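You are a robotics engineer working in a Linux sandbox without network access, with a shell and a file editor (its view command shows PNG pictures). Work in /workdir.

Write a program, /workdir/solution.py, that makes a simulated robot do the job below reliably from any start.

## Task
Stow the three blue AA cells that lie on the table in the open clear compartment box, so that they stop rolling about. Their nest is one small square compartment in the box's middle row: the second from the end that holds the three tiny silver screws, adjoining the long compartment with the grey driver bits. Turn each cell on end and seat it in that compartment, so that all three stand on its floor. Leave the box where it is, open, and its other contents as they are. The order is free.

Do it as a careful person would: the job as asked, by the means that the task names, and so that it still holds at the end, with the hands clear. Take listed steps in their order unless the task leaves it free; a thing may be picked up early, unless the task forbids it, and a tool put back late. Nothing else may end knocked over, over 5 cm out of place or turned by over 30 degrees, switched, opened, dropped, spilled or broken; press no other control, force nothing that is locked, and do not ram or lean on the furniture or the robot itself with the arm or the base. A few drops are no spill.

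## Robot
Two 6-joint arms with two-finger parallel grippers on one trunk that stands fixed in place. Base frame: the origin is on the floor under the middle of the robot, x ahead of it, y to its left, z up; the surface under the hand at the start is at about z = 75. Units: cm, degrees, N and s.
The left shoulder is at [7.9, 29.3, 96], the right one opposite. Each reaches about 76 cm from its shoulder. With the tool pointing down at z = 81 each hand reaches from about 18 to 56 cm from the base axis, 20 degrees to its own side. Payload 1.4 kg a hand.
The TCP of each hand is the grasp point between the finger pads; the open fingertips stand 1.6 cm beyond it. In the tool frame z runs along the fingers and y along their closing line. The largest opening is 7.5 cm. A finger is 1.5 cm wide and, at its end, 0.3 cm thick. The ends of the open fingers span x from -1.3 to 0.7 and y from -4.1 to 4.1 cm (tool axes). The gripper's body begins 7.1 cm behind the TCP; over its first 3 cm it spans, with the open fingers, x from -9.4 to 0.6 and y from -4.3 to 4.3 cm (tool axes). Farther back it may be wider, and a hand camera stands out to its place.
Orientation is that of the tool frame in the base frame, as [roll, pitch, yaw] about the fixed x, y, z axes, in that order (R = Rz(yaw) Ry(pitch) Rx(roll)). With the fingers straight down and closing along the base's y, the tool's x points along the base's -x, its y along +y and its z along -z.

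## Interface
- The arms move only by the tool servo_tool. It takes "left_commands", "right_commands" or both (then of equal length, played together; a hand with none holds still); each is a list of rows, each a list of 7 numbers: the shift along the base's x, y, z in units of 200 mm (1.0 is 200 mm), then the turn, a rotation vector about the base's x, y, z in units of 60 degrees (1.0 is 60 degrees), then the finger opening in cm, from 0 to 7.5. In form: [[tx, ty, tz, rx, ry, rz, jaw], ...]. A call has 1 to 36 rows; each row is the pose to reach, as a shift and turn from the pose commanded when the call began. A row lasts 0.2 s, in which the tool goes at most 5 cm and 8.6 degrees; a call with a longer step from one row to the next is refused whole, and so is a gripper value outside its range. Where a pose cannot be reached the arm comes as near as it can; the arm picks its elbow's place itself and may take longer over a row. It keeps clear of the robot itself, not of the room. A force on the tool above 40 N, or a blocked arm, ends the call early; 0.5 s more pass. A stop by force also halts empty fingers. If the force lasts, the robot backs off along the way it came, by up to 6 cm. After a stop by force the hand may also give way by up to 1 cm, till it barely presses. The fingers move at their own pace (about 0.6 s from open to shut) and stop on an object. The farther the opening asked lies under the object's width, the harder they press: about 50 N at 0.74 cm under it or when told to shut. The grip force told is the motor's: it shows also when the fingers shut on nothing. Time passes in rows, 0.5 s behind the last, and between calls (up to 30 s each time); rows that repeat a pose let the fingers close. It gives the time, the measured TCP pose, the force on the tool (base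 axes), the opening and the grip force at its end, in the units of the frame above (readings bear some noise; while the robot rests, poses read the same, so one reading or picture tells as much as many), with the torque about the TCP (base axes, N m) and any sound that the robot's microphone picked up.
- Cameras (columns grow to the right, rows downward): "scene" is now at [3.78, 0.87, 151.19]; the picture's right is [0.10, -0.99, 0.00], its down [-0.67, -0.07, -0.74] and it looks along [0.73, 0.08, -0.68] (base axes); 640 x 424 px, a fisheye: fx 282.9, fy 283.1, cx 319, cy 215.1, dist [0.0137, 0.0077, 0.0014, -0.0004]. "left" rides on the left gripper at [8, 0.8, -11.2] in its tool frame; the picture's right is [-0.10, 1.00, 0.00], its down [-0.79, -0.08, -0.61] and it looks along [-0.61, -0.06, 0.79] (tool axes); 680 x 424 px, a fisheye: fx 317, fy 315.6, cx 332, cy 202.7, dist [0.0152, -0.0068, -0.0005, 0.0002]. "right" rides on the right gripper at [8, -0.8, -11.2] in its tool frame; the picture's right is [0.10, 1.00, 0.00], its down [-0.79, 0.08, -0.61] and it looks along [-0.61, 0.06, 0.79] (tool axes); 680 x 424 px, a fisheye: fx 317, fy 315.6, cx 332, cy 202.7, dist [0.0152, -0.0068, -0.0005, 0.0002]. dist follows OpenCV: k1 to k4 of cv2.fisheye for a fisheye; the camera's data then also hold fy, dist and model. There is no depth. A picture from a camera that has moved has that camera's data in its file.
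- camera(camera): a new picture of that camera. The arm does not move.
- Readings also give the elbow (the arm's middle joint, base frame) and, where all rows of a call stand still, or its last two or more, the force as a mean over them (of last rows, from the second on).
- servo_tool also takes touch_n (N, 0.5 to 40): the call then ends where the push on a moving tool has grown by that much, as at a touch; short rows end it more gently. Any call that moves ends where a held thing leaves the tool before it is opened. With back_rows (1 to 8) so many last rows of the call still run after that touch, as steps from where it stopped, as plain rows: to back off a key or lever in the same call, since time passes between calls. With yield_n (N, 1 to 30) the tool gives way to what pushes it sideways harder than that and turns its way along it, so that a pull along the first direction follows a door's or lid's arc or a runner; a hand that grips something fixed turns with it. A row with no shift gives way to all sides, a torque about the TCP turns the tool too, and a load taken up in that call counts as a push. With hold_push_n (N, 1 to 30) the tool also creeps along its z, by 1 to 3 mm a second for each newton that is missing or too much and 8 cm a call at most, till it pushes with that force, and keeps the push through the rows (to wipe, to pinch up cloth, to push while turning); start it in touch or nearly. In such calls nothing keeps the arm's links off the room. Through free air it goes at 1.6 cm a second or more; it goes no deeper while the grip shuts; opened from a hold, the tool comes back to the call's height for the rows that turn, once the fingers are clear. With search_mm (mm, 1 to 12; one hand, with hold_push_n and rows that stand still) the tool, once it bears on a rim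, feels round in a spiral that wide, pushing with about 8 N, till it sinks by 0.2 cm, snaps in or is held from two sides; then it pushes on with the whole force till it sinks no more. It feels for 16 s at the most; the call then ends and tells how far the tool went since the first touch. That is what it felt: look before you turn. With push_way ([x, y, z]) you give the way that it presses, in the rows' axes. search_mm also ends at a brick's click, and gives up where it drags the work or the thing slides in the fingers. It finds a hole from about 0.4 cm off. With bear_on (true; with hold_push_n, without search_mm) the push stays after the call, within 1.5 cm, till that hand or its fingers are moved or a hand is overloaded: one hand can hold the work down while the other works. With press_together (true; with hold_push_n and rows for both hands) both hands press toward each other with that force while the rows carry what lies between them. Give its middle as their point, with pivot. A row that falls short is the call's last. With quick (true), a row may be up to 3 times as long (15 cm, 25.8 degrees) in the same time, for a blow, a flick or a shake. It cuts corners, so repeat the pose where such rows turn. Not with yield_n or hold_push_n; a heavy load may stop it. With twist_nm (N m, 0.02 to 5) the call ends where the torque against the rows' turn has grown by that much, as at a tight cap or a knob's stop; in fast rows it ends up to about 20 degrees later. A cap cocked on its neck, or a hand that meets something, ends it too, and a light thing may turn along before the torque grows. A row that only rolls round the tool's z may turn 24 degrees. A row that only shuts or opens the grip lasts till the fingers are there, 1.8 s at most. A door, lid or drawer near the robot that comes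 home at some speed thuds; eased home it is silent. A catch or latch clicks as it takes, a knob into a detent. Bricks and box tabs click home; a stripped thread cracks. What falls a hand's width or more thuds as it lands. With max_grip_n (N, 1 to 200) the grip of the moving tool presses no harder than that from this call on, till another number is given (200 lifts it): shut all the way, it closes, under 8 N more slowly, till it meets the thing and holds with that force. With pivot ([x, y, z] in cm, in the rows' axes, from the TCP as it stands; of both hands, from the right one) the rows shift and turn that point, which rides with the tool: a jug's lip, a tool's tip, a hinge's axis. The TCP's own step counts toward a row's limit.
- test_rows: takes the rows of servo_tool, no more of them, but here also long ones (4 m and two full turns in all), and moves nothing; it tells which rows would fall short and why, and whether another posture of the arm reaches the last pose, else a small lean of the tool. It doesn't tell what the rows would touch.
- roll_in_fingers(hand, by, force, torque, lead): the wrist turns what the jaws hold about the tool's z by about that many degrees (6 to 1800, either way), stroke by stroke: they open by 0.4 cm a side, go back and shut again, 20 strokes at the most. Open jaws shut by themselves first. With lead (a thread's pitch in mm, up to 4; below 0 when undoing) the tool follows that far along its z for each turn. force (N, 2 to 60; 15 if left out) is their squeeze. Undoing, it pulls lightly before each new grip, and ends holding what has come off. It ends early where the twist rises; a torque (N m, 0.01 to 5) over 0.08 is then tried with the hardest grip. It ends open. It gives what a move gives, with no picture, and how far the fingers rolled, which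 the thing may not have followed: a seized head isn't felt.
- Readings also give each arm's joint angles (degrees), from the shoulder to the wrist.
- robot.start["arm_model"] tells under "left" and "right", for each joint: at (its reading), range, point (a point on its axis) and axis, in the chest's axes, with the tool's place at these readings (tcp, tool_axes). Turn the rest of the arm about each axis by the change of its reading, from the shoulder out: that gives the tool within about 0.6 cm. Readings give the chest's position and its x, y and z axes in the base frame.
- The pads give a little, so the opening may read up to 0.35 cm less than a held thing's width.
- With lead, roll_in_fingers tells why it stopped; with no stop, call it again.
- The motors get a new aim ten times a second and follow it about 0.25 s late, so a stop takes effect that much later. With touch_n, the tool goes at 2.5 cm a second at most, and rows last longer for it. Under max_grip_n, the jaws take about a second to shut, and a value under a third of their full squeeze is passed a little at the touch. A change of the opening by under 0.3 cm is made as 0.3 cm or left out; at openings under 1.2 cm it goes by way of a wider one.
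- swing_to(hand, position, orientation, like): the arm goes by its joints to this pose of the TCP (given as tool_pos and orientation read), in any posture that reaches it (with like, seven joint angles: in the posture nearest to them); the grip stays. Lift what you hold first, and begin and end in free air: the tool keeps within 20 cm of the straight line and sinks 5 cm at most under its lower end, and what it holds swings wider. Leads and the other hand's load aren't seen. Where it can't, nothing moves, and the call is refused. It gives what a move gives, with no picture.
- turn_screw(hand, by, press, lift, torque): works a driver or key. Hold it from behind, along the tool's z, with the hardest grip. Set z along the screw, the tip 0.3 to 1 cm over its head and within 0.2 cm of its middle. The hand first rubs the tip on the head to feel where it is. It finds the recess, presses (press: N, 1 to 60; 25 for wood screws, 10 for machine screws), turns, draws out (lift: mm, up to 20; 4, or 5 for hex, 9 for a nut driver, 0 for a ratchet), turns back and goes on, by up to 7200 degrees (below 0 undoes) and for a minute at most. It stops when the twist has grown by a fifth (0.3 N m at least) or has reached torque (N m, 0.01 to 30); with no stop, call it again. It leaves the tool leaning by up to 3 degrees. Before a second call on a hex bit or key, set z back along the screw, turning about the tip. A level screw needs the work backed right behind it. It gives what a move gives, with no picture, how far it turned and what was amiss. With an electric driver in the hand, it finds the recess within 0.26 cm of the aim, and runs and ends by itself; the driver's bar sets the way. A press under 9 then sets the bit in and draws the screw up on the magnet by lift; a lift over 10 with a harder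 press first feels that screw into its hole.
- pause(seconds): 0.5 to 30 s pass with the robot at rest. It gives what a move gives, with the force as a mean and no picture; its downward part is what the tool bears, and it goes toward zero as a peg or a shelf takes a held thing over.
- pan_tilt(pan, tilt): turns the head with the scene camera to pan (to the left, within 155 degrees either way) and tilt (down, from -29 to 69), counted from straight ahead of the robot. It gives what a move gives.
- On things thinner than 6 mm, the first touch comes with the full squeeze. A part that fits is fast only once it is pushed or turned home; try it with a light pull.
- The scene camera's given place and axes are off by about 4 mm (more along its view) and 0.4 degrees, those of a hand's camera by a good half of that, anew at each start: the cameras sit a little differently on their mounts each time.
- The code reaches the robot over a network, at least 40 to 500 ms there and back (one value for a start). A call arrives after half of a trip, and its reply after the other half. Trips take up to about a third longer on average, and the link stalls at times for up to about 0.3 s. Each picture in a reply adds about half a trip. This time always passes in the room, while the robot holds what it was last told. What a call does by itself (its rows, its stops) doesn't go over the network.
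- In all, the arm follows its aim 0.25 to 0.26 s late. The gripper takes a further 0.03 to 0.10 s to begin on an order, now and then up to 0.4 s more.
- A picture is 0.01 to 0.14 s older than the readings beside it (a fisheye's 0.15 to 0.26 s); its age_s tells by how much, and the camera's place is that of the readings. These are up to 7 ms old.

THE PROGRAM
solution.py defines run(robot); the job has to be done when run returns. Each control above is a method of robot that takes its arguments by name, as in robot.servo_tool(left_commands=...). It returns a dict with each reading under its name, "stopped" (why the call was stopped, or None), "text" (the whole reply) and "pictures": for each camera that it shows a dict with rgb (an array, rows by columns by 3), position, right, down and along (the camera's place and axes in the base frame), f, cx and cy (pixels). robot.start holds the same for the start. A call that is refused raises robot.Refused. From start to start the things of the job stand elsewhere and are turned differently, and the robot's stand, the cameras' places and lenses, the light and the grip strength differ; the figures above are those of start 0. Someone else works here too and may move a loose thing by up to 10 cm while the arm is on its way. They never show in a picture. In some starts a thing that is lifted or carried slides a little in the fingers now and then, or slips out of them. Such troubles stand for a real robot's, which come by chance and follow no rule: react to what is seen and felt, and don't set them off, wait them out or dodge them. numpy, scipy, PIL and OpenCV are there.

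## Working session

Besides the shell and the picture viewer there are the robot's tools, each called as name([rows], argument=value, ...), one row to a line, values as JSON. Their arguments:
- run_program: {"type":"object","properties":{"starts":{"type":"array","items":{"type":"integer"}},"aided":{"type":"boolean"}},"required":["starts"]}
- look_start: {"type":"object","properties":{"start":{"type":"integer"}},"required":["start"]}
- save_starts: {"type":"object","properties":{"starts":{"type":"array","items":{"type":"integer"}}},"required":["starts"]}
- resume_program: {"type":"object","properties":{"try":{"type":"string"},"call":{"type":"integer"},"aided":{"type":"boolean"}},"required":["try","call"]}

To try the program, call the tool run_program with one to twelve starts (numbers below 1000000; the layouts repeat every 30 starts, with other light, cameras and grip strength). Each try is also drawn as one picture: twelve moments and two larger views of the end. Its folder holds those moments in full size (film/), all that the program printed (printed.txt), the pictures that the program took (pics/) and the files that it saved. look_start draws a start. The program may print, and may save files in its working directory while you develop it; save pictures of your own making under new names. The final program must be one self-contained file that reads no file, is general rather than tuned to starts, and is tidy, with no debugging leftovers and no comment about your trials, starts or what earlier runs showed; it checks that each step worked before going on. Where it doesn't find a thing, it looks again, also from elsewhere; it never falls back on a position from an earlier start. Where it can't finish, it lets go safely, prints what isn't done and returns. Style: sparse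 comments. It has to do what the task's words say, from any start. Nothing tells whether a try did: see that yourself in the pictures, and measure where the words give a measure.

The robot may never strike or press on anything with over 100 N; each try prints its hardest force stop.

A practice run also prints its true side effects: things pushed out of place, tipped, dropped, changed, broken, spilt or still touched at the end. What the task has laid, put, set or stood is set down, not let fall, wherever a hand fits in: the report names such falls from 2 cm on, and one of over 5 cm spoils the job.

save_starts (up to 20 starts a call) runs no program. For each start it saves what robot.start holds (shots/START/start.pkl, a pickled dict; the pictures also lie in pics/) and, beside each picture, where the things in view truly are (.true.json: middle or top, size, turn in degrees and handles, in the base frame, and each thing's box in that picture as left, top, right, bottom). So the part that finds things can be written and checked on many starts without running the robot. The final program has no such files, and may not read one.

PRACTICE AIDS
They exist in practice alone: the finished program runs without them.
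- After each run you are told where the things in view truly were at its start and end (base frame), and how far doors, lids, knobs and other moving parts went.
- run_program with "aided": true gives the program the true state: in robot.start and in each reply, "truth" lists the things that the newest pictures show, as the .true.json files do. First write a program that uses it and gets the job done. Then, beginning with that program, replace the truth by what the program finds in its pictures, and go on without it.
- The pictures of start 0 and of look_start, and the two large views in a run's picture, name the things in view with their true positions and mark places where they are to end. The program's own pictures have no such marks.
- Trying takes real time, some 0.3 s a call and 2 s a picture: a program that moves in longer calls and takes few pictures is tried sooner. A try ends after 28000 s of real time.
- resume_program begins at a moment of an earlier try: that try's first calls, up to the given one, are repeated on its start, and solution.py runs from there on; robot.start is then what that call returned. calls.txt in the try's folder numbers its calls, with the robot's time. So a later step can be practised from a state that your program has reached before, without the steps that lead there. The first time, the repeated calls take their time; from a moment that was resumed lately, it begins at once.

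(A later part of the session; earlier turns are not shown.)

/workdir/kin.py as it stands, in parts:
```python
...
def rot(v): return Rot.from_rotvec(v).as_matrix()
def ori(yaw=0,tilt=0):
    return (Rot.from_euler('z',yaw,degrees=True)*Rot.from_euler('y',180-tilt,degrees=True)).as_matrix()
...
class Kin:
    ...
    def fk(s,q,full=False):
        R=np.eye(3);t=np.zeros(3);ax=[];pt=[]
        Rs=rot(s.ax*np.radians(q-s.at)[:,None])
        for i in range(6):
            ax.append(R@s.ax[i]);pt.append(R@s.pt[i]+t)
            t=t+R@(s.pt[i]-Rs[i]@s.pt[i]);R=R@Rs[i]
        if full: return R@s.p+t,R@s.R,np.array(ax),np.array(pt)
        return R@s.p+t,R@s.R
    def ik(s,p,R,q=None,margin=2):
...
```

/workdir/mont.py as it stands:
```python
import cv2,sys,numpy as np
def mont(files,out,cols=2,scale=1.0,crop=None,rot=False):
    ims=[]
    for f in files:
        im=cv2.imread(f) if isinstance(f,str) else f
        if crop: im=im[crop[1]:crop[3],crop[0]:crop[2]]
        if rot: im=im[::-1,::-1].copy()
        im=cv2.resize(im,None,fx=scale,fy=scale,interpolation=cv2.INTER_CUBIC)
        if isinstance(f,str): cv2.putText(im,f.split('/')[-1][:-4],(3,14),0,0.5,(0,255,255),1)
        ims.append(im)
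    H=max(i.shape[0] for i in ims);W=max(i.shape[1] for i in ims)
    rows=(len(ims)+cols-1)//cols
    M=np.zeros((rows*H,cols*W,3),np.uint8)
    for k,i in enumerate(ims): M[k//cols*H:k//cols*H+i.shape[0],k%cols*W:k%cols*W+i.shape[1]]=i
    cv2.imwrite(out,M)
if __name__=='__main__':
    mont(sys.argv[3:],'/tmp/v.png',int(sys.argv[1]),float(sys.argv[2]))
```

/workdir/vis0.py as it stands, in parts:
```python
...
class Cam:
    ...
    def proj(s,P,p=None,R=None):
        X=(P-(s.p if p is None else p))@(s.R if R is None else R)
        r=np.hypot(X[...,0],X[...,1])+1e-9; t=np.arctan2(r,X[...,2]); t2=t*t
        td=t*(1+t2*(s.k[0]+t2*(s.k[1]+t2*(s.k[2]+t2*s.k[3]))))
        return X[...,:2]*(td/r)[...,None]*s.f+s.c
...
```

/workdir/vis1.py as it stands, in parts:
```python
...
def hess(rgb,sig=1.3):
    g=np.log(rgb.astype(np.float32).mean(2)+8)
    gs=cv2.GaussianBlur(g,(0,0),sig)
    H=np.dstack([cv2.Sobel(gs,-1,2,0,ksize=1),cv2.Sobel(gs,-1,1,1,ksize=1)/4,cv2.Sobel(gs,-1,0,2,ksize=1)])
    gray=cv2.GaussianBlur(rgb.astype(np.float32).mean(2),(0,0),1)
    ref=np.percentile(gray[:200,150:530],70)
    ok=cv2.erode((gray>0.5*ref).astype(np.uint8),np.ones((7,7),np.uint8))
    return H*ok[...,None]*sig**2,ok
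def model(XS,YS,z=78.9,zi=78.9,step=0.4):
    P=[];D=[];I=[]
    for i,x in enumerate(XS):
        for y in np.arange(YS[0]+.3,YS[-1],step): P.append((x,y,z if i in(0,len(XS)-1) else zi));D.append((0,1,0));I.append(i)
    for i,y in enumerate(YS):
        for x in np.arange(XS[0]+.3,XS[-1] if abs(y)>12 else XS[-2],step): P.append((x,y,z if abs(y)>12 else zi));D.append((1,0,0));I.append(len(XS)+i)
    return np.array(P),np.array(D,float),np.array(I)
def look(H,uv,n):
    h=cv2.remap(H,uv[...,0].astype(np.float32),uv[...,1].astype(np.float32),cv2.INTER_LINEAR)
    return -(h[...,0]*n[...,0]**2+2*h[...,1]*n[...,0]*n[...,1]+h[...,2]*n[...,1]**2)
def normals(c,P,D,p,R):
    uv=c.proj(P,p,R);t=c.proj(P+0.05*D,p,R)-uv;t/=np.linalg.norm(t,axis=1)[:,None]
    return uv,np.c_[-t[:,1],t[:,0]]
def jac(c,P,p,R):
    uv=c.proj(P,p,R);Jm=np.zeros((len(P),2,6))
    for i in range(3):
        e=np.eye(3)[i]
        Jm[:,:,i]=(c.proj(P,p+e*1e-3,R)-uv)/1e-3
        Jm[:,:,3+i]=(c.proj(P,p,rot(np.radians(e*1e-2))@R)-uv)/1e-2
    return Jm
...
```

```bash
cd /workdir; cat > vis2.py <<'E'
import numpy as np, cv2, pickle,time
from kin import *
from mont import mont
from vis0 import Cam
from vis1 import hess,model,look,normals,jac
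XS=np.array([-8.92,-0.9,3.31,6.77,9.2]); YS=np.array([-13.12,-8.72,-4.36,0,4.36,8.72,13.12])
P0,D0,I0=model(XS,YS);P0=P0[I0!=4];D0=D0[I0!=4];I0=I0[I0!=4]
def fit(c,P,D,p,R,cov):
    H,ok=hess(c.rgb);H2,_=hess(c.rgb,2.0)
    uv,n=normals(c,P,D,p,R)
    v=(uv[:,0]>0)&(uv[:,0]<680)&(uv[:,1]>0)&(uv[:,1]<424)
    Q=P[v][::2];uv=uv[v][::2];n=n[v][::2]
    L=np.linalg.cholesky(cov);Jm=jac(c,Q,p,R)@L
    _,s,Vt=np.linalg.svd(np.einsum('pi,pij->pj',n,Jm)/np.sqrt(len(Q)),full_matrices=False)
    rng=np.random.default_rng(0)
    Z=rng.normal(size=(6000,6))*1.2
    def score(Z,Hs): return np.clip(look(Hs,uv+(Z@Jm.reshape(-1,6).T).reshape(len(Z),-1,2),n[None]),-0.01,0.03).sum(1)-0.02*(Z**2).sum(1)
    sc=score(Z,H2);k=np.argsort(-sc)[:200];Z=Z[k];sc=sc[k]
    for step,keep in ((2.5,200),(2,100),(1.5,60),(1.2,40),(1,30),(.7,30)):
        k=np.argsort(-sc)[:keep];Z=Z[k]
        T=Z[:,None]+(rng.normal(size=(len(Z),30,6))*np.minimum(step/s/1.5,0.7))@Vt;T[:,0]=Z
        S=score(T.reshape(-1,6),H2).reshape(len(Z),-1);Z=T[np.arange(len(Z)),S.argmax(1)];sc=S.max(1)
    cand=[]
    for k in np.argsort(-sc):
        if all(np.linalg.norm(s*(Vt@(Z[k]-Z[j])))>2.5 for j in cand): cand.append(k)
    best=None;W0=np.linalg.inv(cov)*0.3
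    for k in cand[:4]:
        x=L@Z[k];pp,RR=p+x[:3],rot(np.radians(x[3:]))@R
        for w in (5,4,3,2,2):
            uv,n=normals(c,P,D,pp,RR)
            s=np.arange(-w,w+.01,0.25)
            r=look(H,uv[:,None]+s[None,:,None]*n[:,None],n[:,None])
            j=(r*np.exp(-.5*(s/w)**2)).argmax(1);pk=r[np.arange(len(j)),j];d=s[j]
            wt=np.clip(pk/0.03,0,1)*(pk>0.006)*(j>0)*(j<len(s)-1)
            A=np.einsum('pi,pij->pj',n,jac(c,P,pp,RR));x=np.zeros(6)
            x0=np.r_[p-pp,Rot.from_matrix(R@RR.T).as_rotvec(degrees=True)]
            for it in range(4):
                W=wt/(1+((d-A@x)/(0.4*w))**2)**2 if it else wt
                N=A.T@(A*W[:,None]);x=np.linalg.solve(N+W0,A.T@(W*d)+W0@x0)
            pp=pp+x[:3];RR=rot(np.radians(x[3:]))@RR
        uv,n=normals(c,P,D,pp,RR)
        S=np.clip(look(H,uv[None],n[None]),-0.01,0.04).sum()
        if best is None or S>best[0]: best=(S,pp,RR,N,d-A@x,W,A)
    return best
def prior(c,tp,sp=0.7,sr=3):
    r=c.p-tp;M=np.eye(6);M[:3,3:]=np.cross(np.eye(3),r).T*np.pi/180
    return M@np.diag([sp**2]*3+[sr**2]*3)@M.T
def draw(c,P,p,R,s=1.4):
    im=cv2.resize(c.rgb[...,::-1],None,fx=s,fy=s,interpolation=cv2.INTER_CUBIC)
    for u in c.proj(P,p,R): cv2.circle(im,tuple(int(v) for v in np.round((u+.5)*s-.5)),1,(0,0,255),-1)
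    return im
if __name__=='__main__':
  np.set_printoptions(suppress=True,linewidth=170,precision=2);ims=[]
  for f,B,s in(('004_start0',[46.8,0,0],0),('004_start2',[51.8,-5,0],2)):
    log=pickle.load(open(f'runs/{f}/log.pkl','rb'));out=[]
    for i,e in enumerate(log):
        h=e[0]
        if h=='scene':continue
        tp=np.array(e[2][h+'_tool_pos']);t=time.time()
        c=Cam(e[1]);S,p,R,N,*_=fit(c,P0+B,D0,c.p,c.R,prior(c,tp))
        dR=R@c.R.T;dp=p+dR@(tp-c.p)-tp
        print(s,h,i,'%5.1f'%S,'tcp',dp,'rot',Rot.from_matrix(dR).as_rotvec(degrees=True),np.sqrt(np.diag(np.linalg.inv(N+1e-3*np.eye(6)))),round(time.time()-t,2))
        out.append((i,h,S,p,R,N))
        if i in(7,11,12): ims.append(draw(c,P0+B,p,R))
    pickle.dump(out,open(f'runs/{f}/fits.pkl','wb'))
  mont(ims,'/tmp/v.png',2)
E
python3 vis2.py
```

```text
0 right 1  13.1 tcp [ 0.57  0.38 -0.18] rot [-0.55 -0.33 -2.99] [0.11 0.08 0.06 0.14 0.22 0.08] 0.24
0 right 2  12.7 tcp [ 0.51  0.33 -0.15] rot [-0.6  -0.41 -2.98] [0.06 0.05 0.04 0.11 0.16 0.07] 0.17
0 right 3  13.7 tcp [ 0.29  0.51 -0.05] rot [-0.03 -0.37 -2.91] [0.04 0.03 0.03 0.09 0.11 0.07] 0.17
0 right 4  11.4 tcp [ 0.68 -0.03 -0.08] rot [ 0.06 -1.06 -2.8 ] [0.04 0.05 0.03 0.11 0.14 0.08] 0.15
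0 right 5  11.0 tcp [ 0.71 -0.04 -0.05] rot [ 0.08 -0.79 -2.84] [0.02 0.03 0.02 0.08 0.1  0.07] 0.15
0 right 6  12.0 tcp [ 0.55  0.3  -0.16] rot [ 0.12 -0.39 -2.54] [0.02 0.02 0.02 0.06 0.08 0.06] 0.17
0 right 7   9.0 tcp [-0.22  0.47  0.11] rot [-1.5   0.54 -2.9 ] [0.03 0.02 0.03 0.09 0.1  0.07] 0.18
0 right 8  10.0 tcp [-0.21  0.53 -0.04] rot [-1.22  0.47 -2.86] [0.04 0.02 0.05 0.11 0.12 0.07] 0.18
0 right 9  11.3 tcp [-0.19  0.11 -0.17] rot [-0.1  -2.21 -2.39] [0.14 0.08 0.06 0.18 0.33 0.07] 0.16
0 right 10  13.5 tcp [ 0.13 -0.09 -0.36] rot [ 1.13 -2.86 -1.33] [0.04 0.04 0.04 0.08 0.12 0.07] 0.16
0 right 11   8.7 tcp [-0.19  0.35  0.09] rot [-0.89 -0.24 -2.7 ] [0.05 0.05 0.07 0.1  0.12 0.11] 0.16
0 right 12  10.6 tcp [-1.53 -1.03  1.05] rot [-0.78  0.26 -4.03] [0.1  0.1  0.1  0.11 0.12 0.17] 0.15
0 right 13  12.7 tcp [ 0.49  0.32 -0.16] rot [-0.55 -0.57 -2.94] [0.06 0.05 0.04 0.1  0.16 0.07] 0.17
0 right 14  13.1 tcp [ 0.49  0.36 -0.09] rot [ 0.17 -0.39 -2.57] [0.03 0.03 0.02 0.07 0.09 0.06] 0.17
0 right 15  13.0 tcp [ 0.51  0.38 -0.09] rot [ 0.21 -0.39 -2.52] [0.03 0.03 0.02 0.07 0.09 0.07] 0.14
0 right 16  12.8 tcp [ 0.59  0.17 -0.16] rot [ 0.11 -0.36 -2.66] [0.02 0.02 0.02 0.06 0.08 0.06] 0.15
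0 right 17  12.8 tcp [ 0.61  0.16 -0.12] rot [ 0.15 -0.41 -2.81] [0.03 0.03 0.02 0.07 0.09 0.07] 0.16
0 right 18  13.1 tcp [ 0.5   0.35 -0.14] rot [ 0.13 -0.36 -2.58] [0.02 0.02 0.02 0.06 0.08 0.06] 0.16
0 right 19  13.2 tcp [ 0.56  0.24 -0.14] rot [ 0.15 -0.38 -2.71] [0.03 0.02 0.02 0.06 0.09 0.06] 0.16
0 right 20  12.8 tcp [ 0.59  0.23 -0.11] rot [ 0.18 -0.38 -2.73] [0.03 0.02 0.02 0.06 0.09 0.06] 0.15
0 left 21  14.6 tcp [-0.42 -0.29  0.1 ] rot [-2.98 -2.18  1.84] [0.09 0.08 0.07 0.14 0.19 0.09] 0.16
0 left 22  11.5 tcp [-1.07 -0.3   0.  ] rot [-3.2  -3.82  2.05] [0.03 0.05 0.05 0.11 0.12 0.09] 0.17
0 left 23  11.5 tcp [-0.9  -0.15  0.7 ] rot [-1.47 -2.81  2.01] [0.03 0.02 0.05 0.09 0.1  0.07] 0.17
0 left 24   8.6 tcp [-0.94 -0.44  0.09] rot [-2.86 -1.07  2.11] [0.04 0.08 0.09 0.15 0.17 0.1 ] 0.18
0 left 25  12.5 tcp [-0.71 -0.45 -0.51] rot [-3.97 -1.59  2.33] [0.04 0.05 0.04 0.11 0.12 0.08] 0.16
0 left 26  10.6 tcp [-0.69 -0.62 -0.15] rot [-3.2  -2.63  1.9 ] [0.04 0.06 0.07 0.12 0.13 0.1 ] 0.2
0 left 27  10.0 tcp [-1.03  1.13  1.37] rot [-1.   -2.44  1.53] [0.09 0.08 0.09 0.11 0.12 0.16] 0.17
0 left 28   5.3 tcp [0.26 0.59 0.31] rot [-1.16 -2.81  0.89] [0.18 0.2  0.25 0.33 0.33 0.32] 0.07
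0 left 29   1.4 tcp [ 1.98 -0.18 -0.  ] rot [-0.63 -1.69 -0.74] [1.06 5.4  2.04 5.14 5.16 7.55] 0.04
0 left 30   8.9 tcp [-0.85  0.07  1.08] rot [-0.85 -1.77  1.73] [0.07 0.08 0.09 0.12 0.14 0.15] 0.13
0 left 31   9.3 tcp [-0.96  0.07  1.11] rot [-0.72 -1.99  1.97] [0.07 0.07 0.08 0.11 0.14 0.14] 0.14
2 right 1  13.7 tcp [-0.22  0.47  0.36] rot [ 2.25 -2.03 -1.17] [0.11 0.09 0.07 0.15 0.22 0.09] 0.16
2 right 2  14.1 tcp [-0.25  0.46  0.39] rot [ 2.26 -2.39 -1.16] [0.06 0.05 0.05 0.1  0.15 0.07] 0.16
2 right 3  13.9 tcp [-0.38  0.49  0.56] rot [ 2.13 -2.43 -0.86] [0.04 0.03 0.03 0.08 0.11 0.07] 0.15
2 right 4  13.0 tcp [-0.06  0.42  0.44] rot [ 2.46 -2.55 -0.88] [0.04 0.04 0.03 0.08 0.13 0.07] 0.15
2 right 5  13.4 tcp [-0.03  0.53  0.47] rot [ 2.4  -2.44 -0.8 ] [0.02 0.02 0.02 0.06 0.09 0.06] 0.15
2 right 6  14.9 tcp [-0.21  0.62  0.47] rot [ 2.26 -2.41 -0.71] [0.02 0.02 0.02 0.05 0.07 0.05] 0.18
2 right 7  11.9 tcp [-0.5   0.11  0.62] rot [ 1.4  -1.81 -1.02] [0.04 0.02 0.03 0.08 0.1  0.07] 0.19
2 right 8  11.6 tcp [-0.49  0.08  0.49] rot [ 1.52 -1.97 -1.05] [0.05 0.02 0.05 0.11 0.12 0.07] 0.16
2 right 9  12.4 tcp [-0.63  0.15  0.23] rot [ 2.53 -1.96 -1.47] [0.13 0.08 0.06 0.18 0.3  0.07] 0.19
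2 right 10  14.3 tcp [-0.82  0.05 -0.28] rot [ 3.84 -1.7  -1.44] [0.04 0.04 0.04 0.08 0.12 0.07] 0.16
2 right 11  10.1 tcp [-0.63  0.5   0.67] rot [ 2.2  -2.05 -0.75] [0.07 0.06 0.07 0.1  0.13 0.12] 0.16
2 right 12  12.7 tcp [-2.36 -1.52  2.02] rot [-0.62 -3.14 -2.66] [0.11 0.1  0.1  0.11 0.11 0.18] 0.17
2 right 13  14.3 tcp [-0.25  0.49  0.37] rot [ 2.33 -2.29 -1.07] [0.06 0.05 0.04 0.1  0.14 0.07] 0.16
2 right 14  15.0 tcp [-0.22  0.64  0.51] rot [ 2.44 -2.31 -0.56] [0.03 0.02 0.02 0.06 0.08 0.06] 0.15
2 right 15  15.2 tcp [-0.27  0.63  0.49] rot [ 2.37 -2.38 -0.62] [0.03 0.02 0.02 0.06 0.08 0.06] 0.15
2 right 16  15.2 tcp [-0.18  0.45  0.45] rot [ 2.36 -2.35 -0.86] [0.02 0.02 0.02 0.05 0.08 0.06] 0.17
2 right 17  15.2 tcp [-0.15  0.4   0.49] rot [ 2.39 -2.37 -0.88] [0.02 0.02 0.02 0.06 0.08 0.06] 0.16
2 right 18  15.0 tcp [-0.22  0.65  0.48] rot [ 2.3  -2.4  -0.65] [0.02 0.02 0.02 0.05 0.08 0.06] 0.16
2 right 19  15.3 tcp [-0.19  0.52  0.47] rot [ 2.31 -2.41 -0.76] [0.02 0.02 0.02 0.06 0.08 0.06] 0.16
2 right 20  15.0 tcp [-0.18  0.53  0.47] rot [ 2.31 -2.38 -0.82] [0.02 0.02 0.02 0.05 0.08 0.06] 0.16
2 left 21  13.7 tcp [ 0.33  0.01 -0.21] rot [-0.9   0.57 -0.39] [0.11 0.07 0.07 0.13 0.21 0.09] 0.15
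2 left 22  10.8 tcp [-0.18  0.1  -0.14] rot [-0.93  1.83 -0.36] [0.04 0.04 0.05 0.11 0.14 0.07] 0.24
2 left 23  10.0 tcp [-0.58  0.05  0.31] rot [ 0.19 -0.53 -0.18] [0.04 0.02 0.05 0.1  0.12 0.08] 0.17
2 left 24   7.3 tcp [ 0.18  0.02 -0.52] rot [-1.23 -0.7   0.13] [0.08 0.07 0.09 0.14 0.23 0.11] 0.18
2 left 25   6.6 tcp [ 0.68 -0.07  2.92] rot [-0.59 -0.41  0.49] [0.09 0.12 0.12 0.21 0.25 0.15] 0.18
2 left 26  11.0 tcp [0.09 0.2  0.04] rot [ 0.04  0.34 -0.63] [0.07 0.07 0.07 0.12 0.15 0.11] 0.15
2 left 27  14.6 tcp [-1.72  0.37  0.75] rot [ 0.63 -1.25  0.43] [0.09 0.08 0.09 0.1  0.1  0.15] 0.13Traceback (most recent call last):
  File "/workdir/vis2.py", line 60, in <module>
    c=Cam(e[1]);S,p,R,N,*_=fit(c,P0+B,D0,c.p,c.R,prior(c,tp))
                           ~~~^^^^^^^^^^^^^^^^^^^^^^^^^^^^^^^
  File "/workdir/vis2.py", line 21, in fit
    T=Z[:,None]+(rng.normal(size=(len(Z),30,6))*np.minimum(step/s/1.5,0.7))@Vt;T[:,0]=Z
                 ~~~~~~~~~~~~~~~~~~~~~~~~~~~~~~^~~~~~~~~~~~~~~~~~~~~~~~~~~
ValueError: operands could not be broadcast together with shapes (200,30,6) (5,) 
```

View /tmp/v.png

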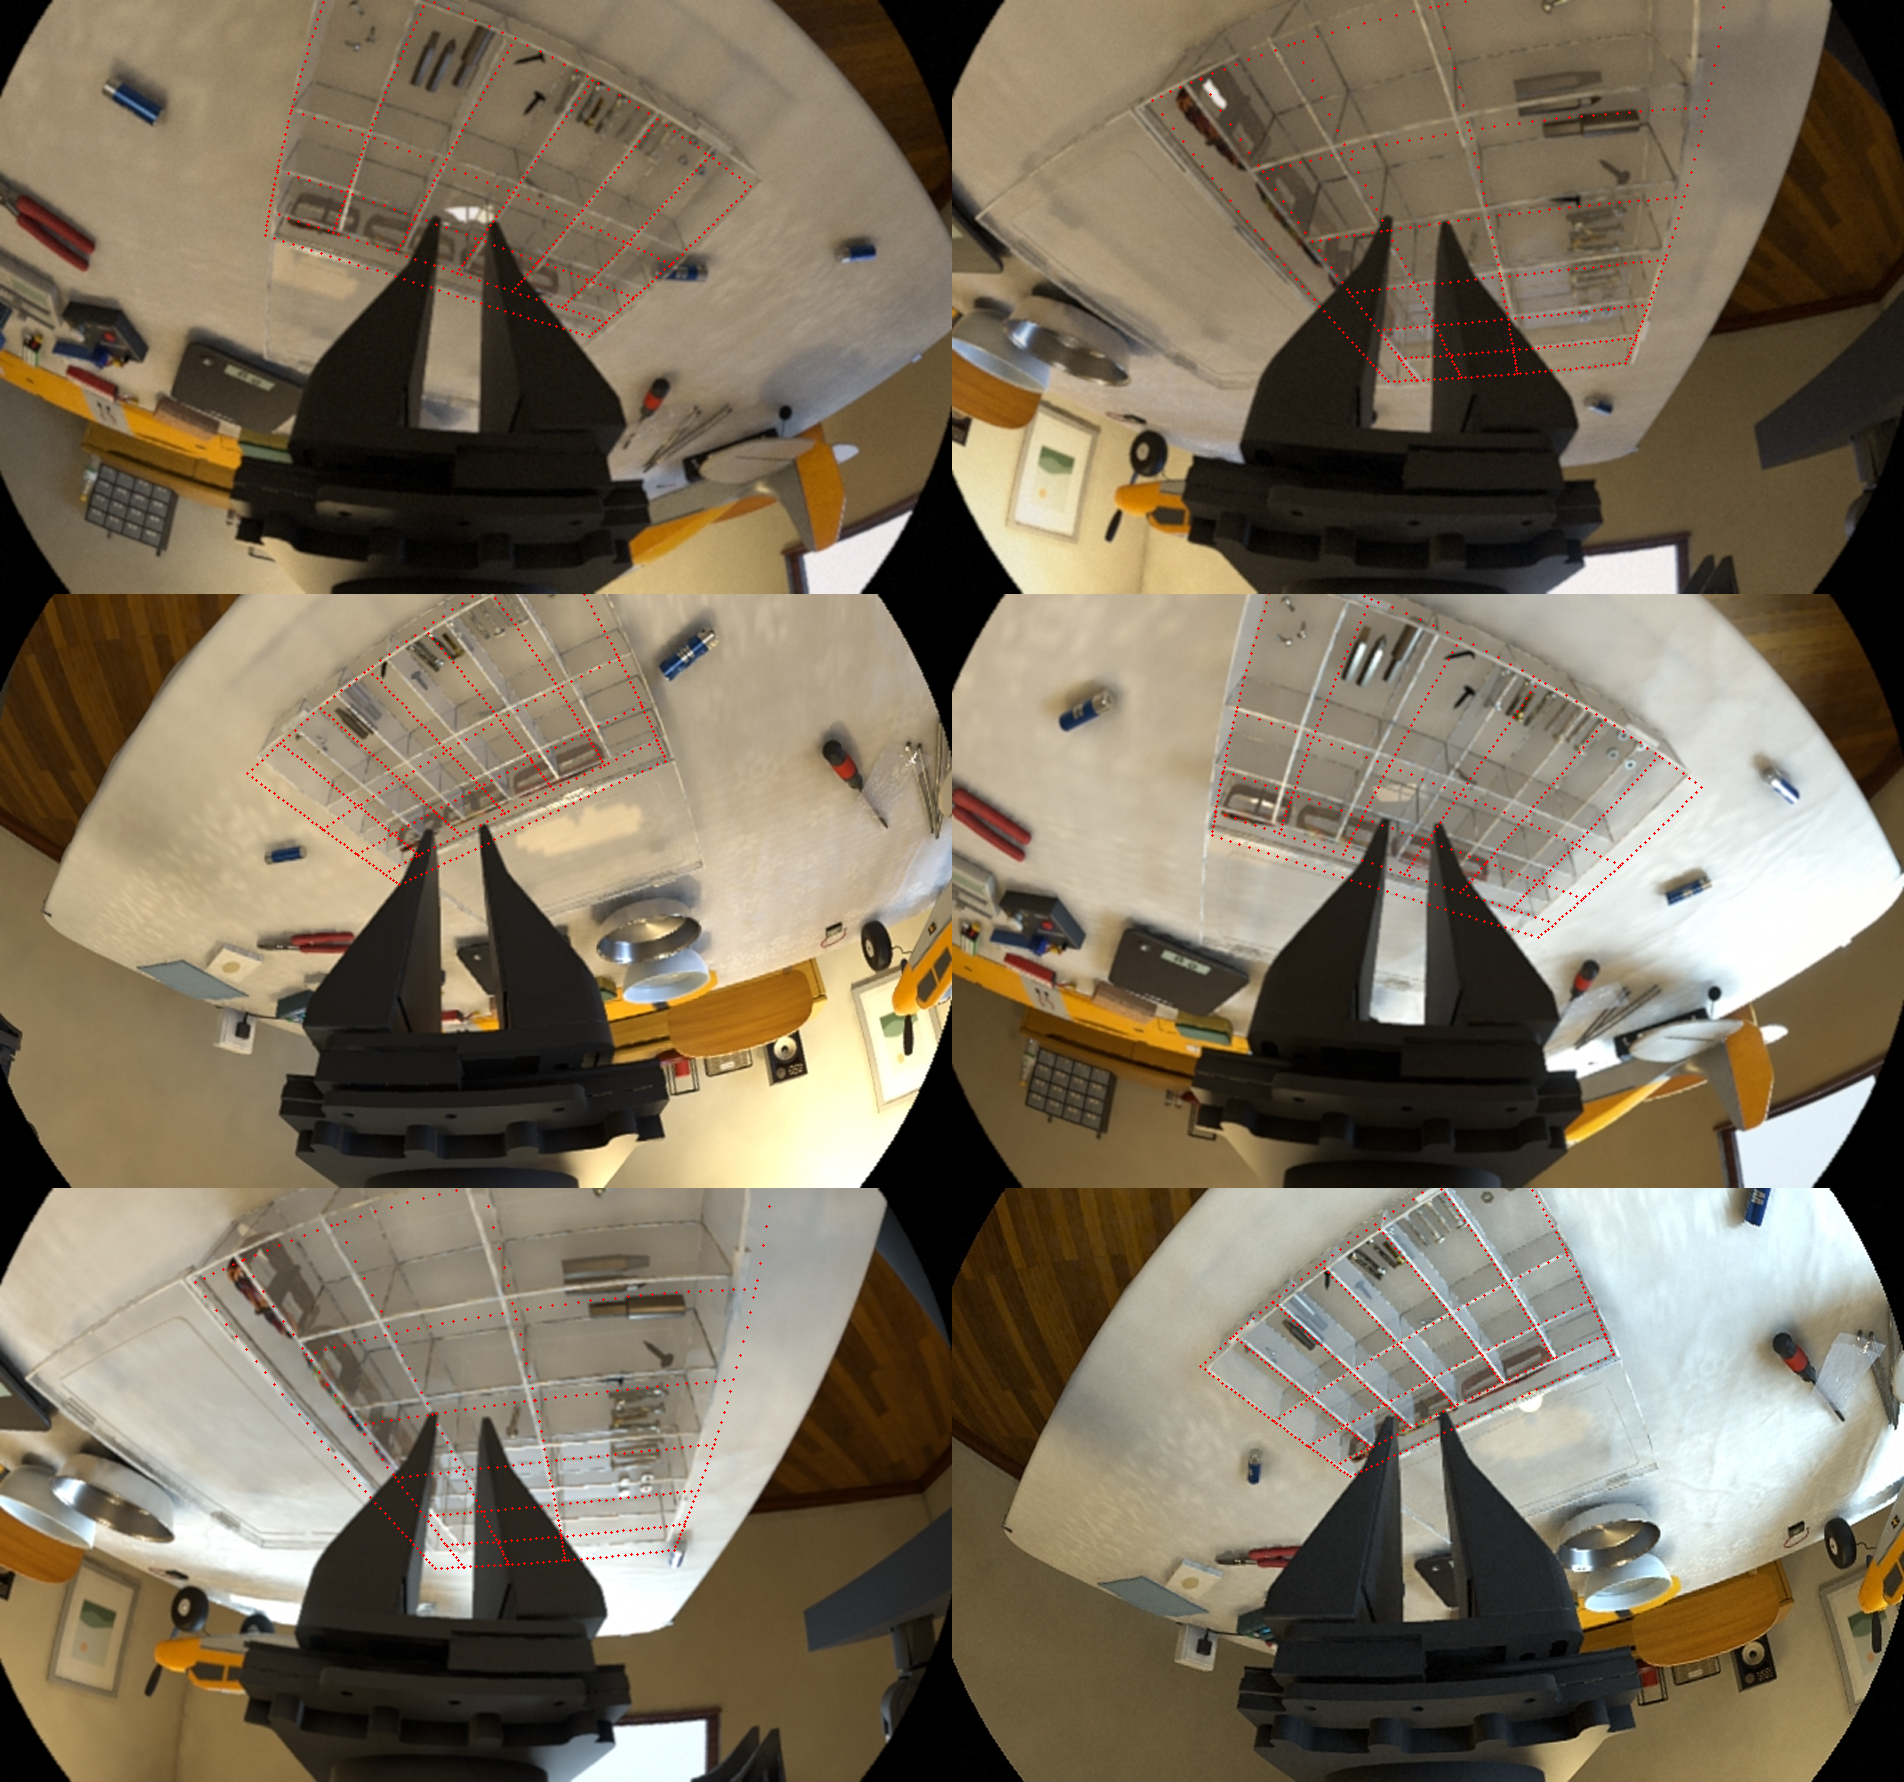

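```bash
cd /workdir; cat > t1.py <<'E'
from vis2 import *
def rect(c,p,R,B,z=78.9,s=30):
    x,y=np.meshgrid(np.arange(11,-11,-1/s),np.arange(15,-15,-1/s),indexing='ij')
    uv=c.proj(np.dstack([x,y,0*x+z])+B,p,R).astype(np.float32)
    im=cv2.remap(c.rgb[...,::-1],uv[...,0],uv[...,1],cv2.INTER_CUBIC)
    im=np.clip((im.astype(float)-70)*1.8,0,255).astype('uint8')
    for u in P0[::2]: cv2.circle(im,(int((15-u[1])*s),int((11-u[0])*s)),1,(0,0,255),-1)
    return im
log=pickle.load(open(f'runs/004_start0/log.pkl','rb'));fits={f[0]:f for f in pickle.load(open(f'runs/004_start0/fits.pkl','rb'))}
mont([rect(Cam(log[i][1]),fits[i][3],fits[i][4],np.array([46.8,0,0])) for i in (2,7,10,22,25,12)],'/tmp/v.png',2)
E
python3 t1.py
```

```text
(no output)
```

View /tmp/v.png

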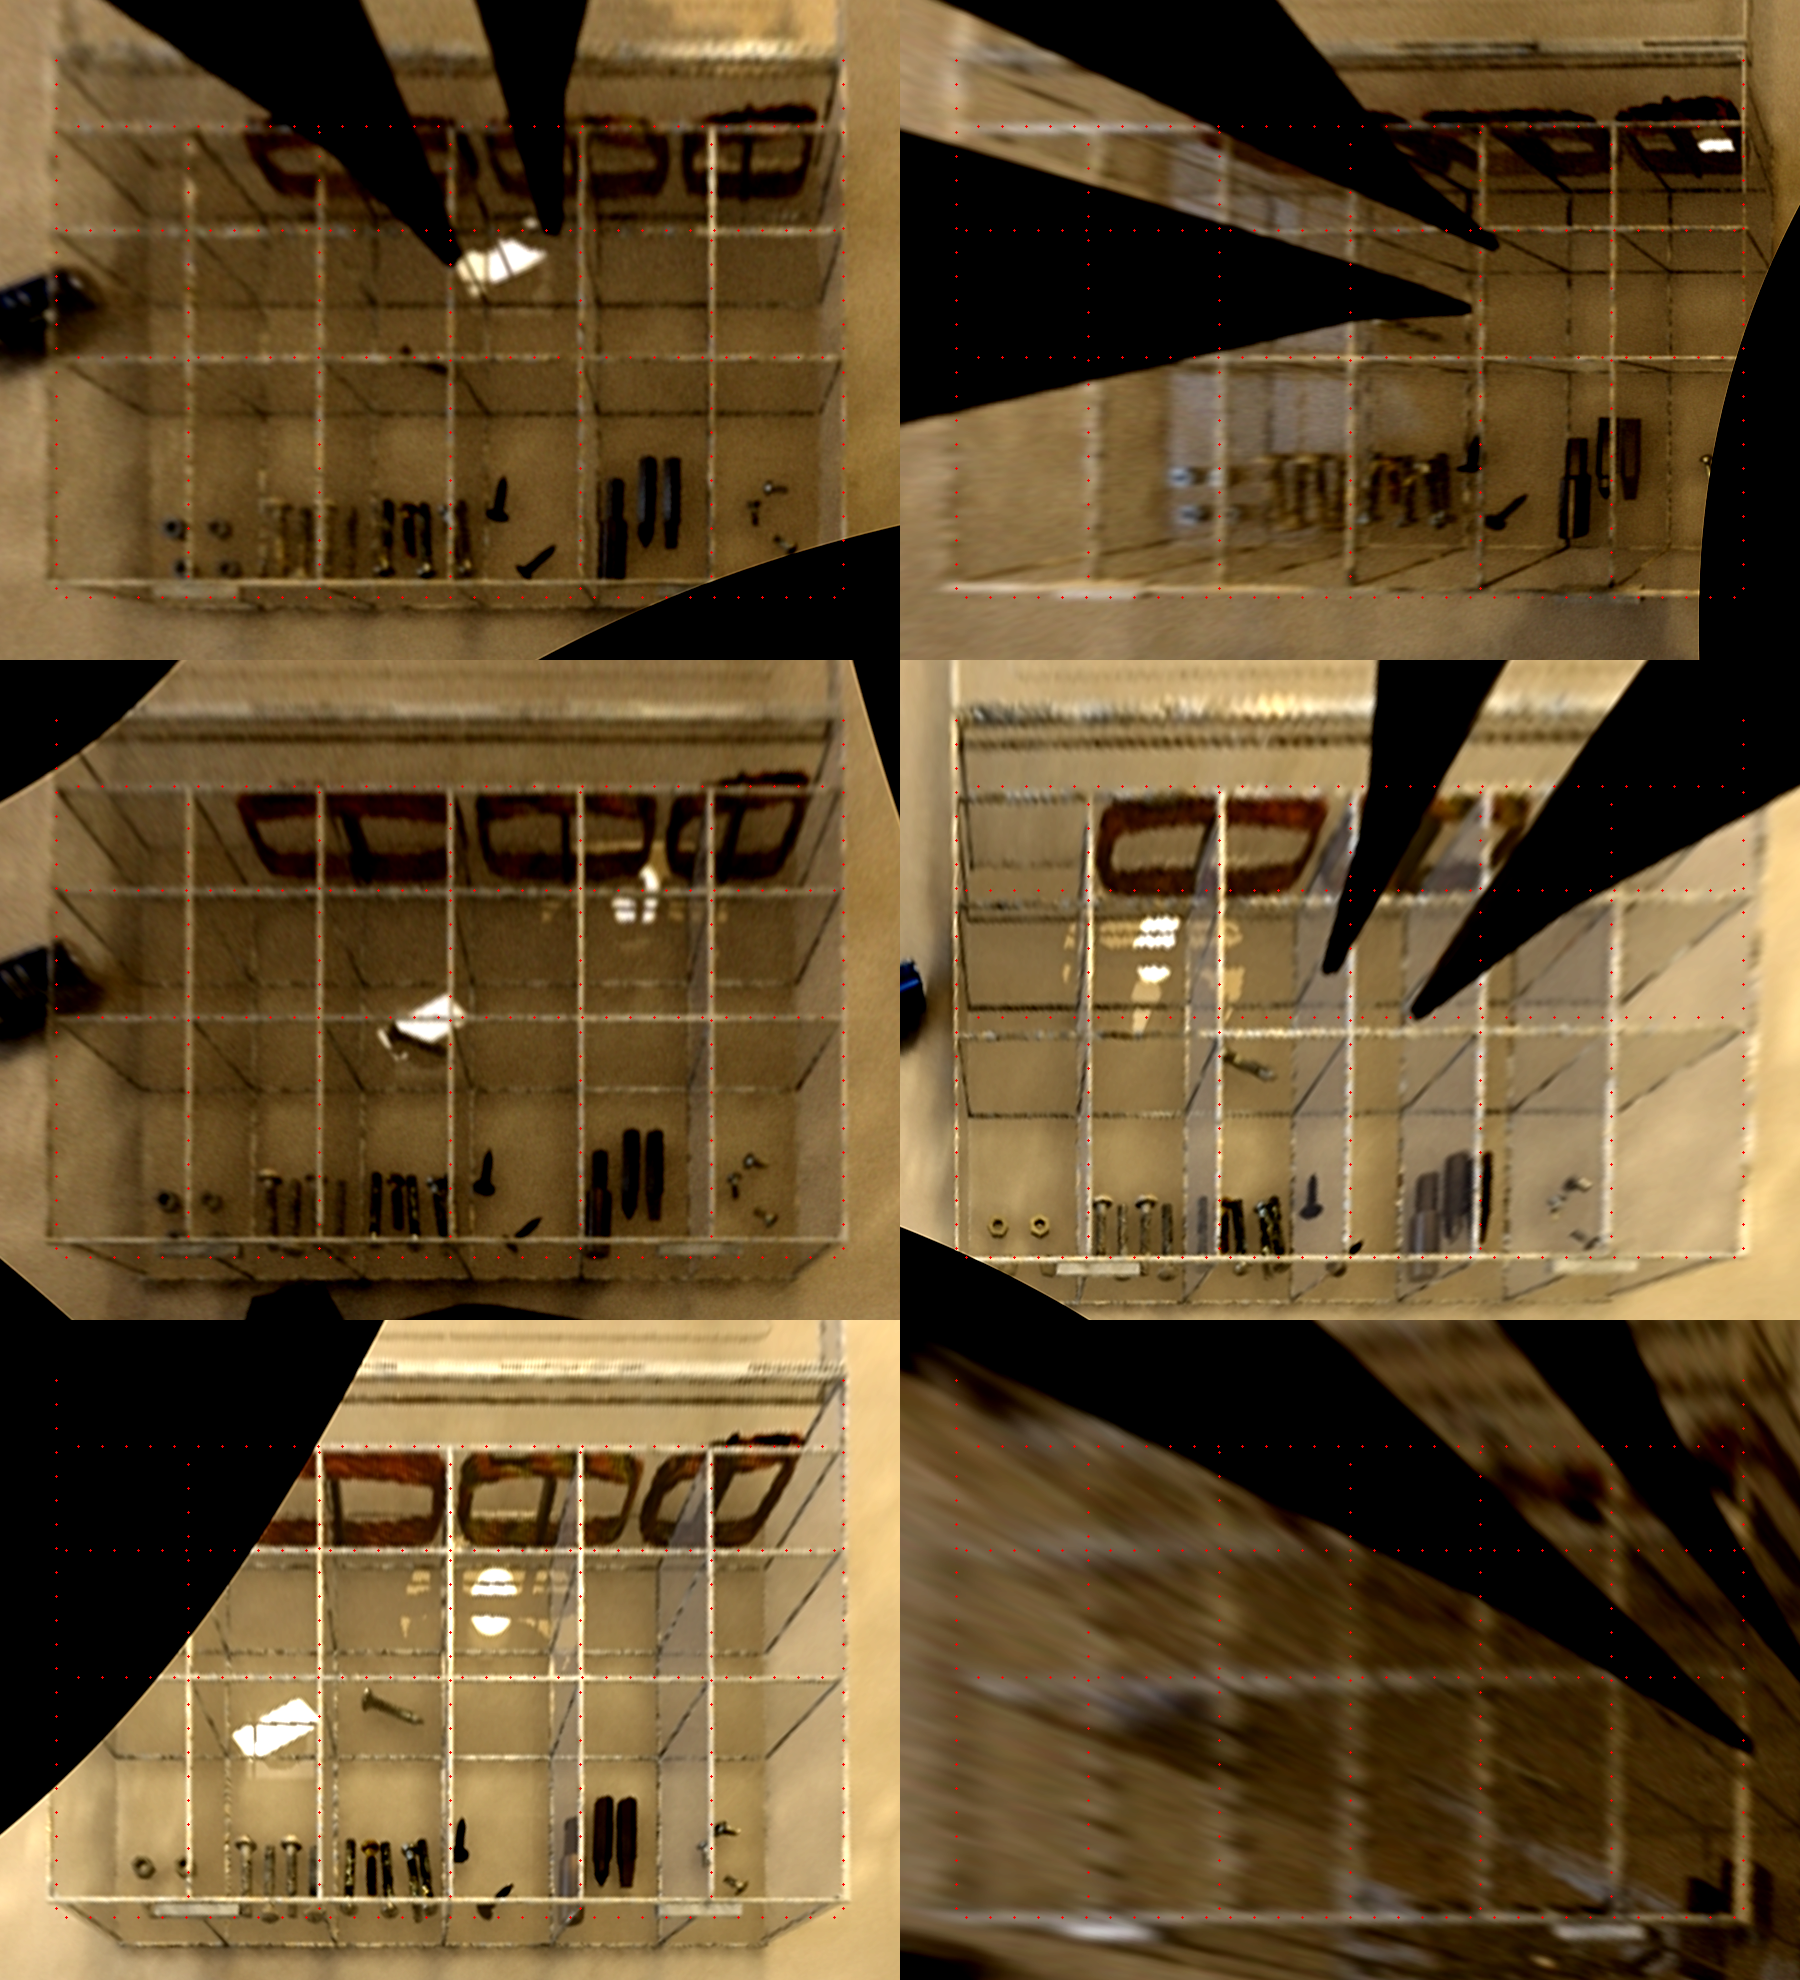

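```bash
cd /workdir; cat > t2.py <<'E'
from vis2 import *
np.set_printoptions(suppress=True,linewidth=170,precision=3)
XS=np.array([-8.3,-0.9,3.3,6.75,9.0]); YS=np.array([-13.11,-8.72,-4.36,0,4.36,8.72,13.11]);z=78.9;zi=78.7
data=[(i,e,np.array(B)) for f,B in(('004_start0',[46.8,0,0]),('004_start2',[51.8,-5,0])) for i,e in enumerate(pickle.load(open(f'runs/{f}/log.pkl','rb'))) if i in (1,2,3,4,5,6,7,8,9,10,11,13,21,22,23,24)]
init={}
for outer in range(5):
    P,D,I=model(XS,YS,z,zi);P=P[I!=4];D=D[I!=4];I=I[I!=4];N=np.zeros((14,14));b=np.zeros(14)
    for k,(i,e,B) in enumerate(data):
        c=Cam(e[1]);p0,R0=init.get(k,(c.p,c.R));tp=np.array(e[2][e[0]+'_tool_pos'])
        S,p,R,_,d,W,A=fit(c,P+B,D,p0,R0,prior(c,tp)/(1 if outer<2 else 9));init[k]=(p,R)
        JP=-A[:,:3];M=np.zeros((len(P),14))
        M[np.arange(len(P)),I]=np.where(I<5,JP[:,0],JP[:,1])
        out=np.isin(I,[0,4,5,11]);M[:,12]=JP[:,2]*out;M[:,13]=JP[:,2]*~out
        AW=A*W[:,None];K=np.linalg.solve(A.T@AW+1e-3*np.eye(6),AW.T@M);Mr=M-A@K
        N+=Mr.T@(Mr*W[:,None]);b+=Mr.T@(W*d)
        dR=R@c.R.T;dp=p+dR@(tp-c.p)-tp
        if outer==4: print(i,e[0],round(S,1),int(W.sum()),dp.round(2),Rot.from_matrix(dR).as_rotvec(degrees=True).round(2),np.sqrt((W*d*d).sum()/W.sum()).round(2))
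    Pr=np.diag(np.ones(14)*3.);Pr[5,5]=Pr[11,11]=Pr[12,12]=1e8;Pr[1:3,1:3]+=1e8
    x=np.linalg.solve(N+Pr,b);XS+=x[:5];YS+=x[5:12];z+=x[12];zi+=x[13]
    print(XS,YS,round(z,3),round(zi,3))
E
python3 t2.py
```

```text
[-8.374 -0.91   3.31   6.767  9.   ] [-13.11   -8.746  -4.391  -0.041   4.315   8.672  13.11 ] 78.9 78.676
[-8.407 -0.914  3.314  6.772  9.   ] [-13.11   -8.759  -4.408  -0.063   4.287   8.644  13.11 ] 78.9 78.662
[-8.424 -0.916  3.316  6.775  9.   ] [-13.11   -8.767  -4.418  -0.077   4.271   8.628  13.11 ] 78.9 78.65
[-8.433 -0.917  3.317  6.775  9.   ] [-13.11   -8.773  -4.425  -0.086   4.261   8.619  13.11 ] 78.9 78.642
1 right 15.3 350 [ 0.49  0.32 -0.54] [-0.52 -0.72 -3.  ] 0.24
2 right 15.2 338 [ 0.49  0.28 -0.49] [-0.58 -0.67 -3.05] 0.28
3 right 15.8 351 [ 0.26  0.47 -0.32] [-0.16 -0.62 -3.  ] 0.24
4 right 12.3 260 [ 0.65 -0.08 -0.3 ] [-0.14 -1.1  -2.89] 0.27
5 right 11.9 246 [ 0.69 -0.11 -0.28] [-0.08 -0.82 -2.89] 0.31
6 right 12.6 270 [ 0.52  0.23 -0.38] [-0.14 -0.57 -2.68] 0.3
7 right 11.6 236 [-0.21  0.58 -0.37] [-0.83  0.17 -2.86] 0.3
8 right 12.7 271 [-0.21  0.58 -0.45] [-0.95  0.28 -2.8 ] 0.27
9 right 12.2 278 [-0.3   0.07 -0.7 ] [ 0.03 -3.04 -2.41] 0.24
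10 right 16.5 379 [ 0.09 -0.13 -0.67] [ 0.94 -3.13 -1.42] 0.25
11 right 9.7 210 [ 0.27  0.35 -0.36] [-0.46 -0.21 -2.56] 0.28
13 right 15.5 345 [ 0.5   0.28 -0.47] [-0.64 -0.66 -3.01] 0.26
21 left 16.5 361 [-0.42 -0.48 -0.03] [-2.58 -1.99  2.01] 0.25
22 left 13.5 301 [-0.32 -0.42  0.07] [-2.61 -1.7   1.98] 0.27
23 left 13.5 295 [-0.22 -0.42  0.13] [-2.39 -2.1   1.68] 0.28
24 left 8.8 177 [-0.37 -0.59 -0.19] [-2.65 -1.54  2.37] 0.35
1 right 16.7 357 [-0.29  0.52 -0.01] [ 1.95 -2.42 -1.36] 0.26
2 right 17.6 368 [-0.23  0.46  0.06] [ 1.99 -2.54 -1.32] 0.28
3 right 16.9 365 [-0.4   0.48  0.28] [ 1.9  -2.65 -1.03] 0.24
4 right 14.0 298 [-0.11  0.42  0.24] [ 1.95 -2.64 -1.15] 0.26
5 right 14.6 308 [-0.1   0.48  0.27] [ 2.01 -2.59 -1.07] 0.26
6 right 16.5 350 [-0.25  0.56  0.24] [ 1.94 -2.56 -0.9 ] 0.26
7 right 14.4 280 [-0.48  0.23  0.18] [ 1.8  -2.39 -0.94] 0.31
8 right 14.4 292 [-0.47  0.13  0.09] [ 1.65 -2.19 -1.06] 0.3
9 right 14.0 315 [-0.74  0.11 -0.3 ] [ 2.66 -2.77 -1.46] 0.22
10 right 17.9 394 [-0.83  0.04 -0.6 ] [ 3.54 -1.95 -1.59] 0.25
11 right 11.7 247 [-0.34  0.56  0.27] [ 2.2  -2.08 -0.8 ] 0.27
13 right 17.6 378 [-0.21  0.49  0.05] [ 2.07 -2.35 -1.17] 0.26
21 left 15.9 360 [ 0.2  -0.06 -0.45] [-0.93  0.32 -0.3 ] 0.22
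22 left 12.6 277 [ 0.25  0.01 -0.34] [-0.67  0.71 -0.21] 0.26
23 left 11.6 251 [ 0.06 -0.25 -0.31] [-0.81  0.11 -0.56] 0.28
24 left 8.6 180 [ 0.31 -0.11 -0.42] [-0.79  0.48  0.19] 0.29
[-8.437 -0.917  3.317  6.776  9.   ] [-13.11   -8.776  -4.429  -0.091   4.256   8.613  13.11 ] 78.9 78.636
```

```bash
cd /workdir; cat > solution.py <<'E'
import numpy as np, pickle, time
E
sed -n '2,/^if __name__/p' kin.py | sed '$d' >> solution.py; cat >> solution.py <<'E'
def run(robot):
    st = robot.start
    tr = st['truth']
    things = tr['things'] if isinstance(tr,dict) else tr
    G=np.array([t for t in things if t['name']=='spare compartment'][0]['top'])
    K={h:Kin(st,h) for h in ('left','right')}
    cmd={h:K[h].at.copy() for h in K}
    log=[];last=[st]
    def meas(r,h):
        q=np.array(r[h+'_joint angles'])[J];p,R,ax,pt=K[h].fk(q,True)
        Rm=Rot.from_euler('xyz', r[h+'_orientation'], degrees=True).as_matrix()
        A=np.vstack([np.cross(ax,p-pt).T*np.pi/180/0.006,ax.T/0.04,np.eye(6)/0.04])
        b=np.r_[(r[h+'_tool_pos']-p)/0.006,Rot.from_matrix(Rm@R.T).as_rotvec(degrees=True)/0.04,np.zeros(6)]
        return q+np.linalg.lstsq(A,b,rcond=None)[0]
    def path(h,qs,jaw=1.5,tag=''):
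        p0,R0=K[h].fk(cmd[h]);rows=[]
        for q in qs:
            p,R=K[h].fk(q)
            rows.append([float(v) for v in (*((p-p0)/20),*(Rot.from_matrix(R@R0.T).as_rotvec(degrees=True)/60),jaw)])
        r=robot.servo_tool(**{h+'_commands':rows});cmd[h]=qs[-1].copy();last[0]=r
        qm=meas(r,h)
        print(tag,h,len(qs),'err',(qm-cmd[h]).round(2),r['stopped'],[l for l in r['text'].split('\n') if 'reach' in l])
        log.append((tag,h,cmd[h].copy(),qm,r['time_s']))
        return r
    def goq(h,q,hold=0,n=None,**k):
        d=q-cmd[h];n=n or int(np.abs(d).sum()/7)+1
        qs=[cmd[h]+d*(i+1)/n for i in range(n)]+[q]*hold
        for i in range(0,len(qs),36): path(h,qs[i:i+36],**k)
    def go(h,p,R,**k):
        q,e=K[h].ik(np.array(p,float),R,cmd[h]);assert e<0.05
        goq(h,q,**k)
    go('left',[25,40,97],ori())
    h='right'
    go(h,G+[0,0,14],ori(0,20))
    go(h,G+[0,0,10],ori(0,20))
    for i in range(3): goq(h,cmd[h].copy(),tag='wait')
    for s in [1]*12+[-1]*24+[1]*20:
        goq(h,cmd[h]+s*np.array([.07,.1,-.1,.15,.15,.2]),tag='step')
    for s in [1,1,-1,-1,1,-1,1,-1]:
        goq(h,cmd[h]+s*np.array([1,1,-1,1.5,1.5,2]),n=2,tag='big')
        goq(h,cmd[h].copy(),tag='wait')
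    for s in [1,1,-1,-1,1,-1]:
        goq(h,cmd[h]+s*np.array([1,1,-1,1.5,1.5,2]),n=8,tag='slow')
    for s in [1,-1,1,-1]:
        goq(h,cmd[h]+s*np.array([1,1,-1,1.5,1.5,2]),n=2,tag='big')
        q=cmd[h].copy();a=np.array([.5,.8,.8,.8,.8,1])
        path(h,[q+a*(-1)**(i//2)*(1-i/16) for i in range(16)]+[q],tag='dither')
    pickle.dump(log, open('log.pkl','wb'))
E
```

```text
(no output)
```

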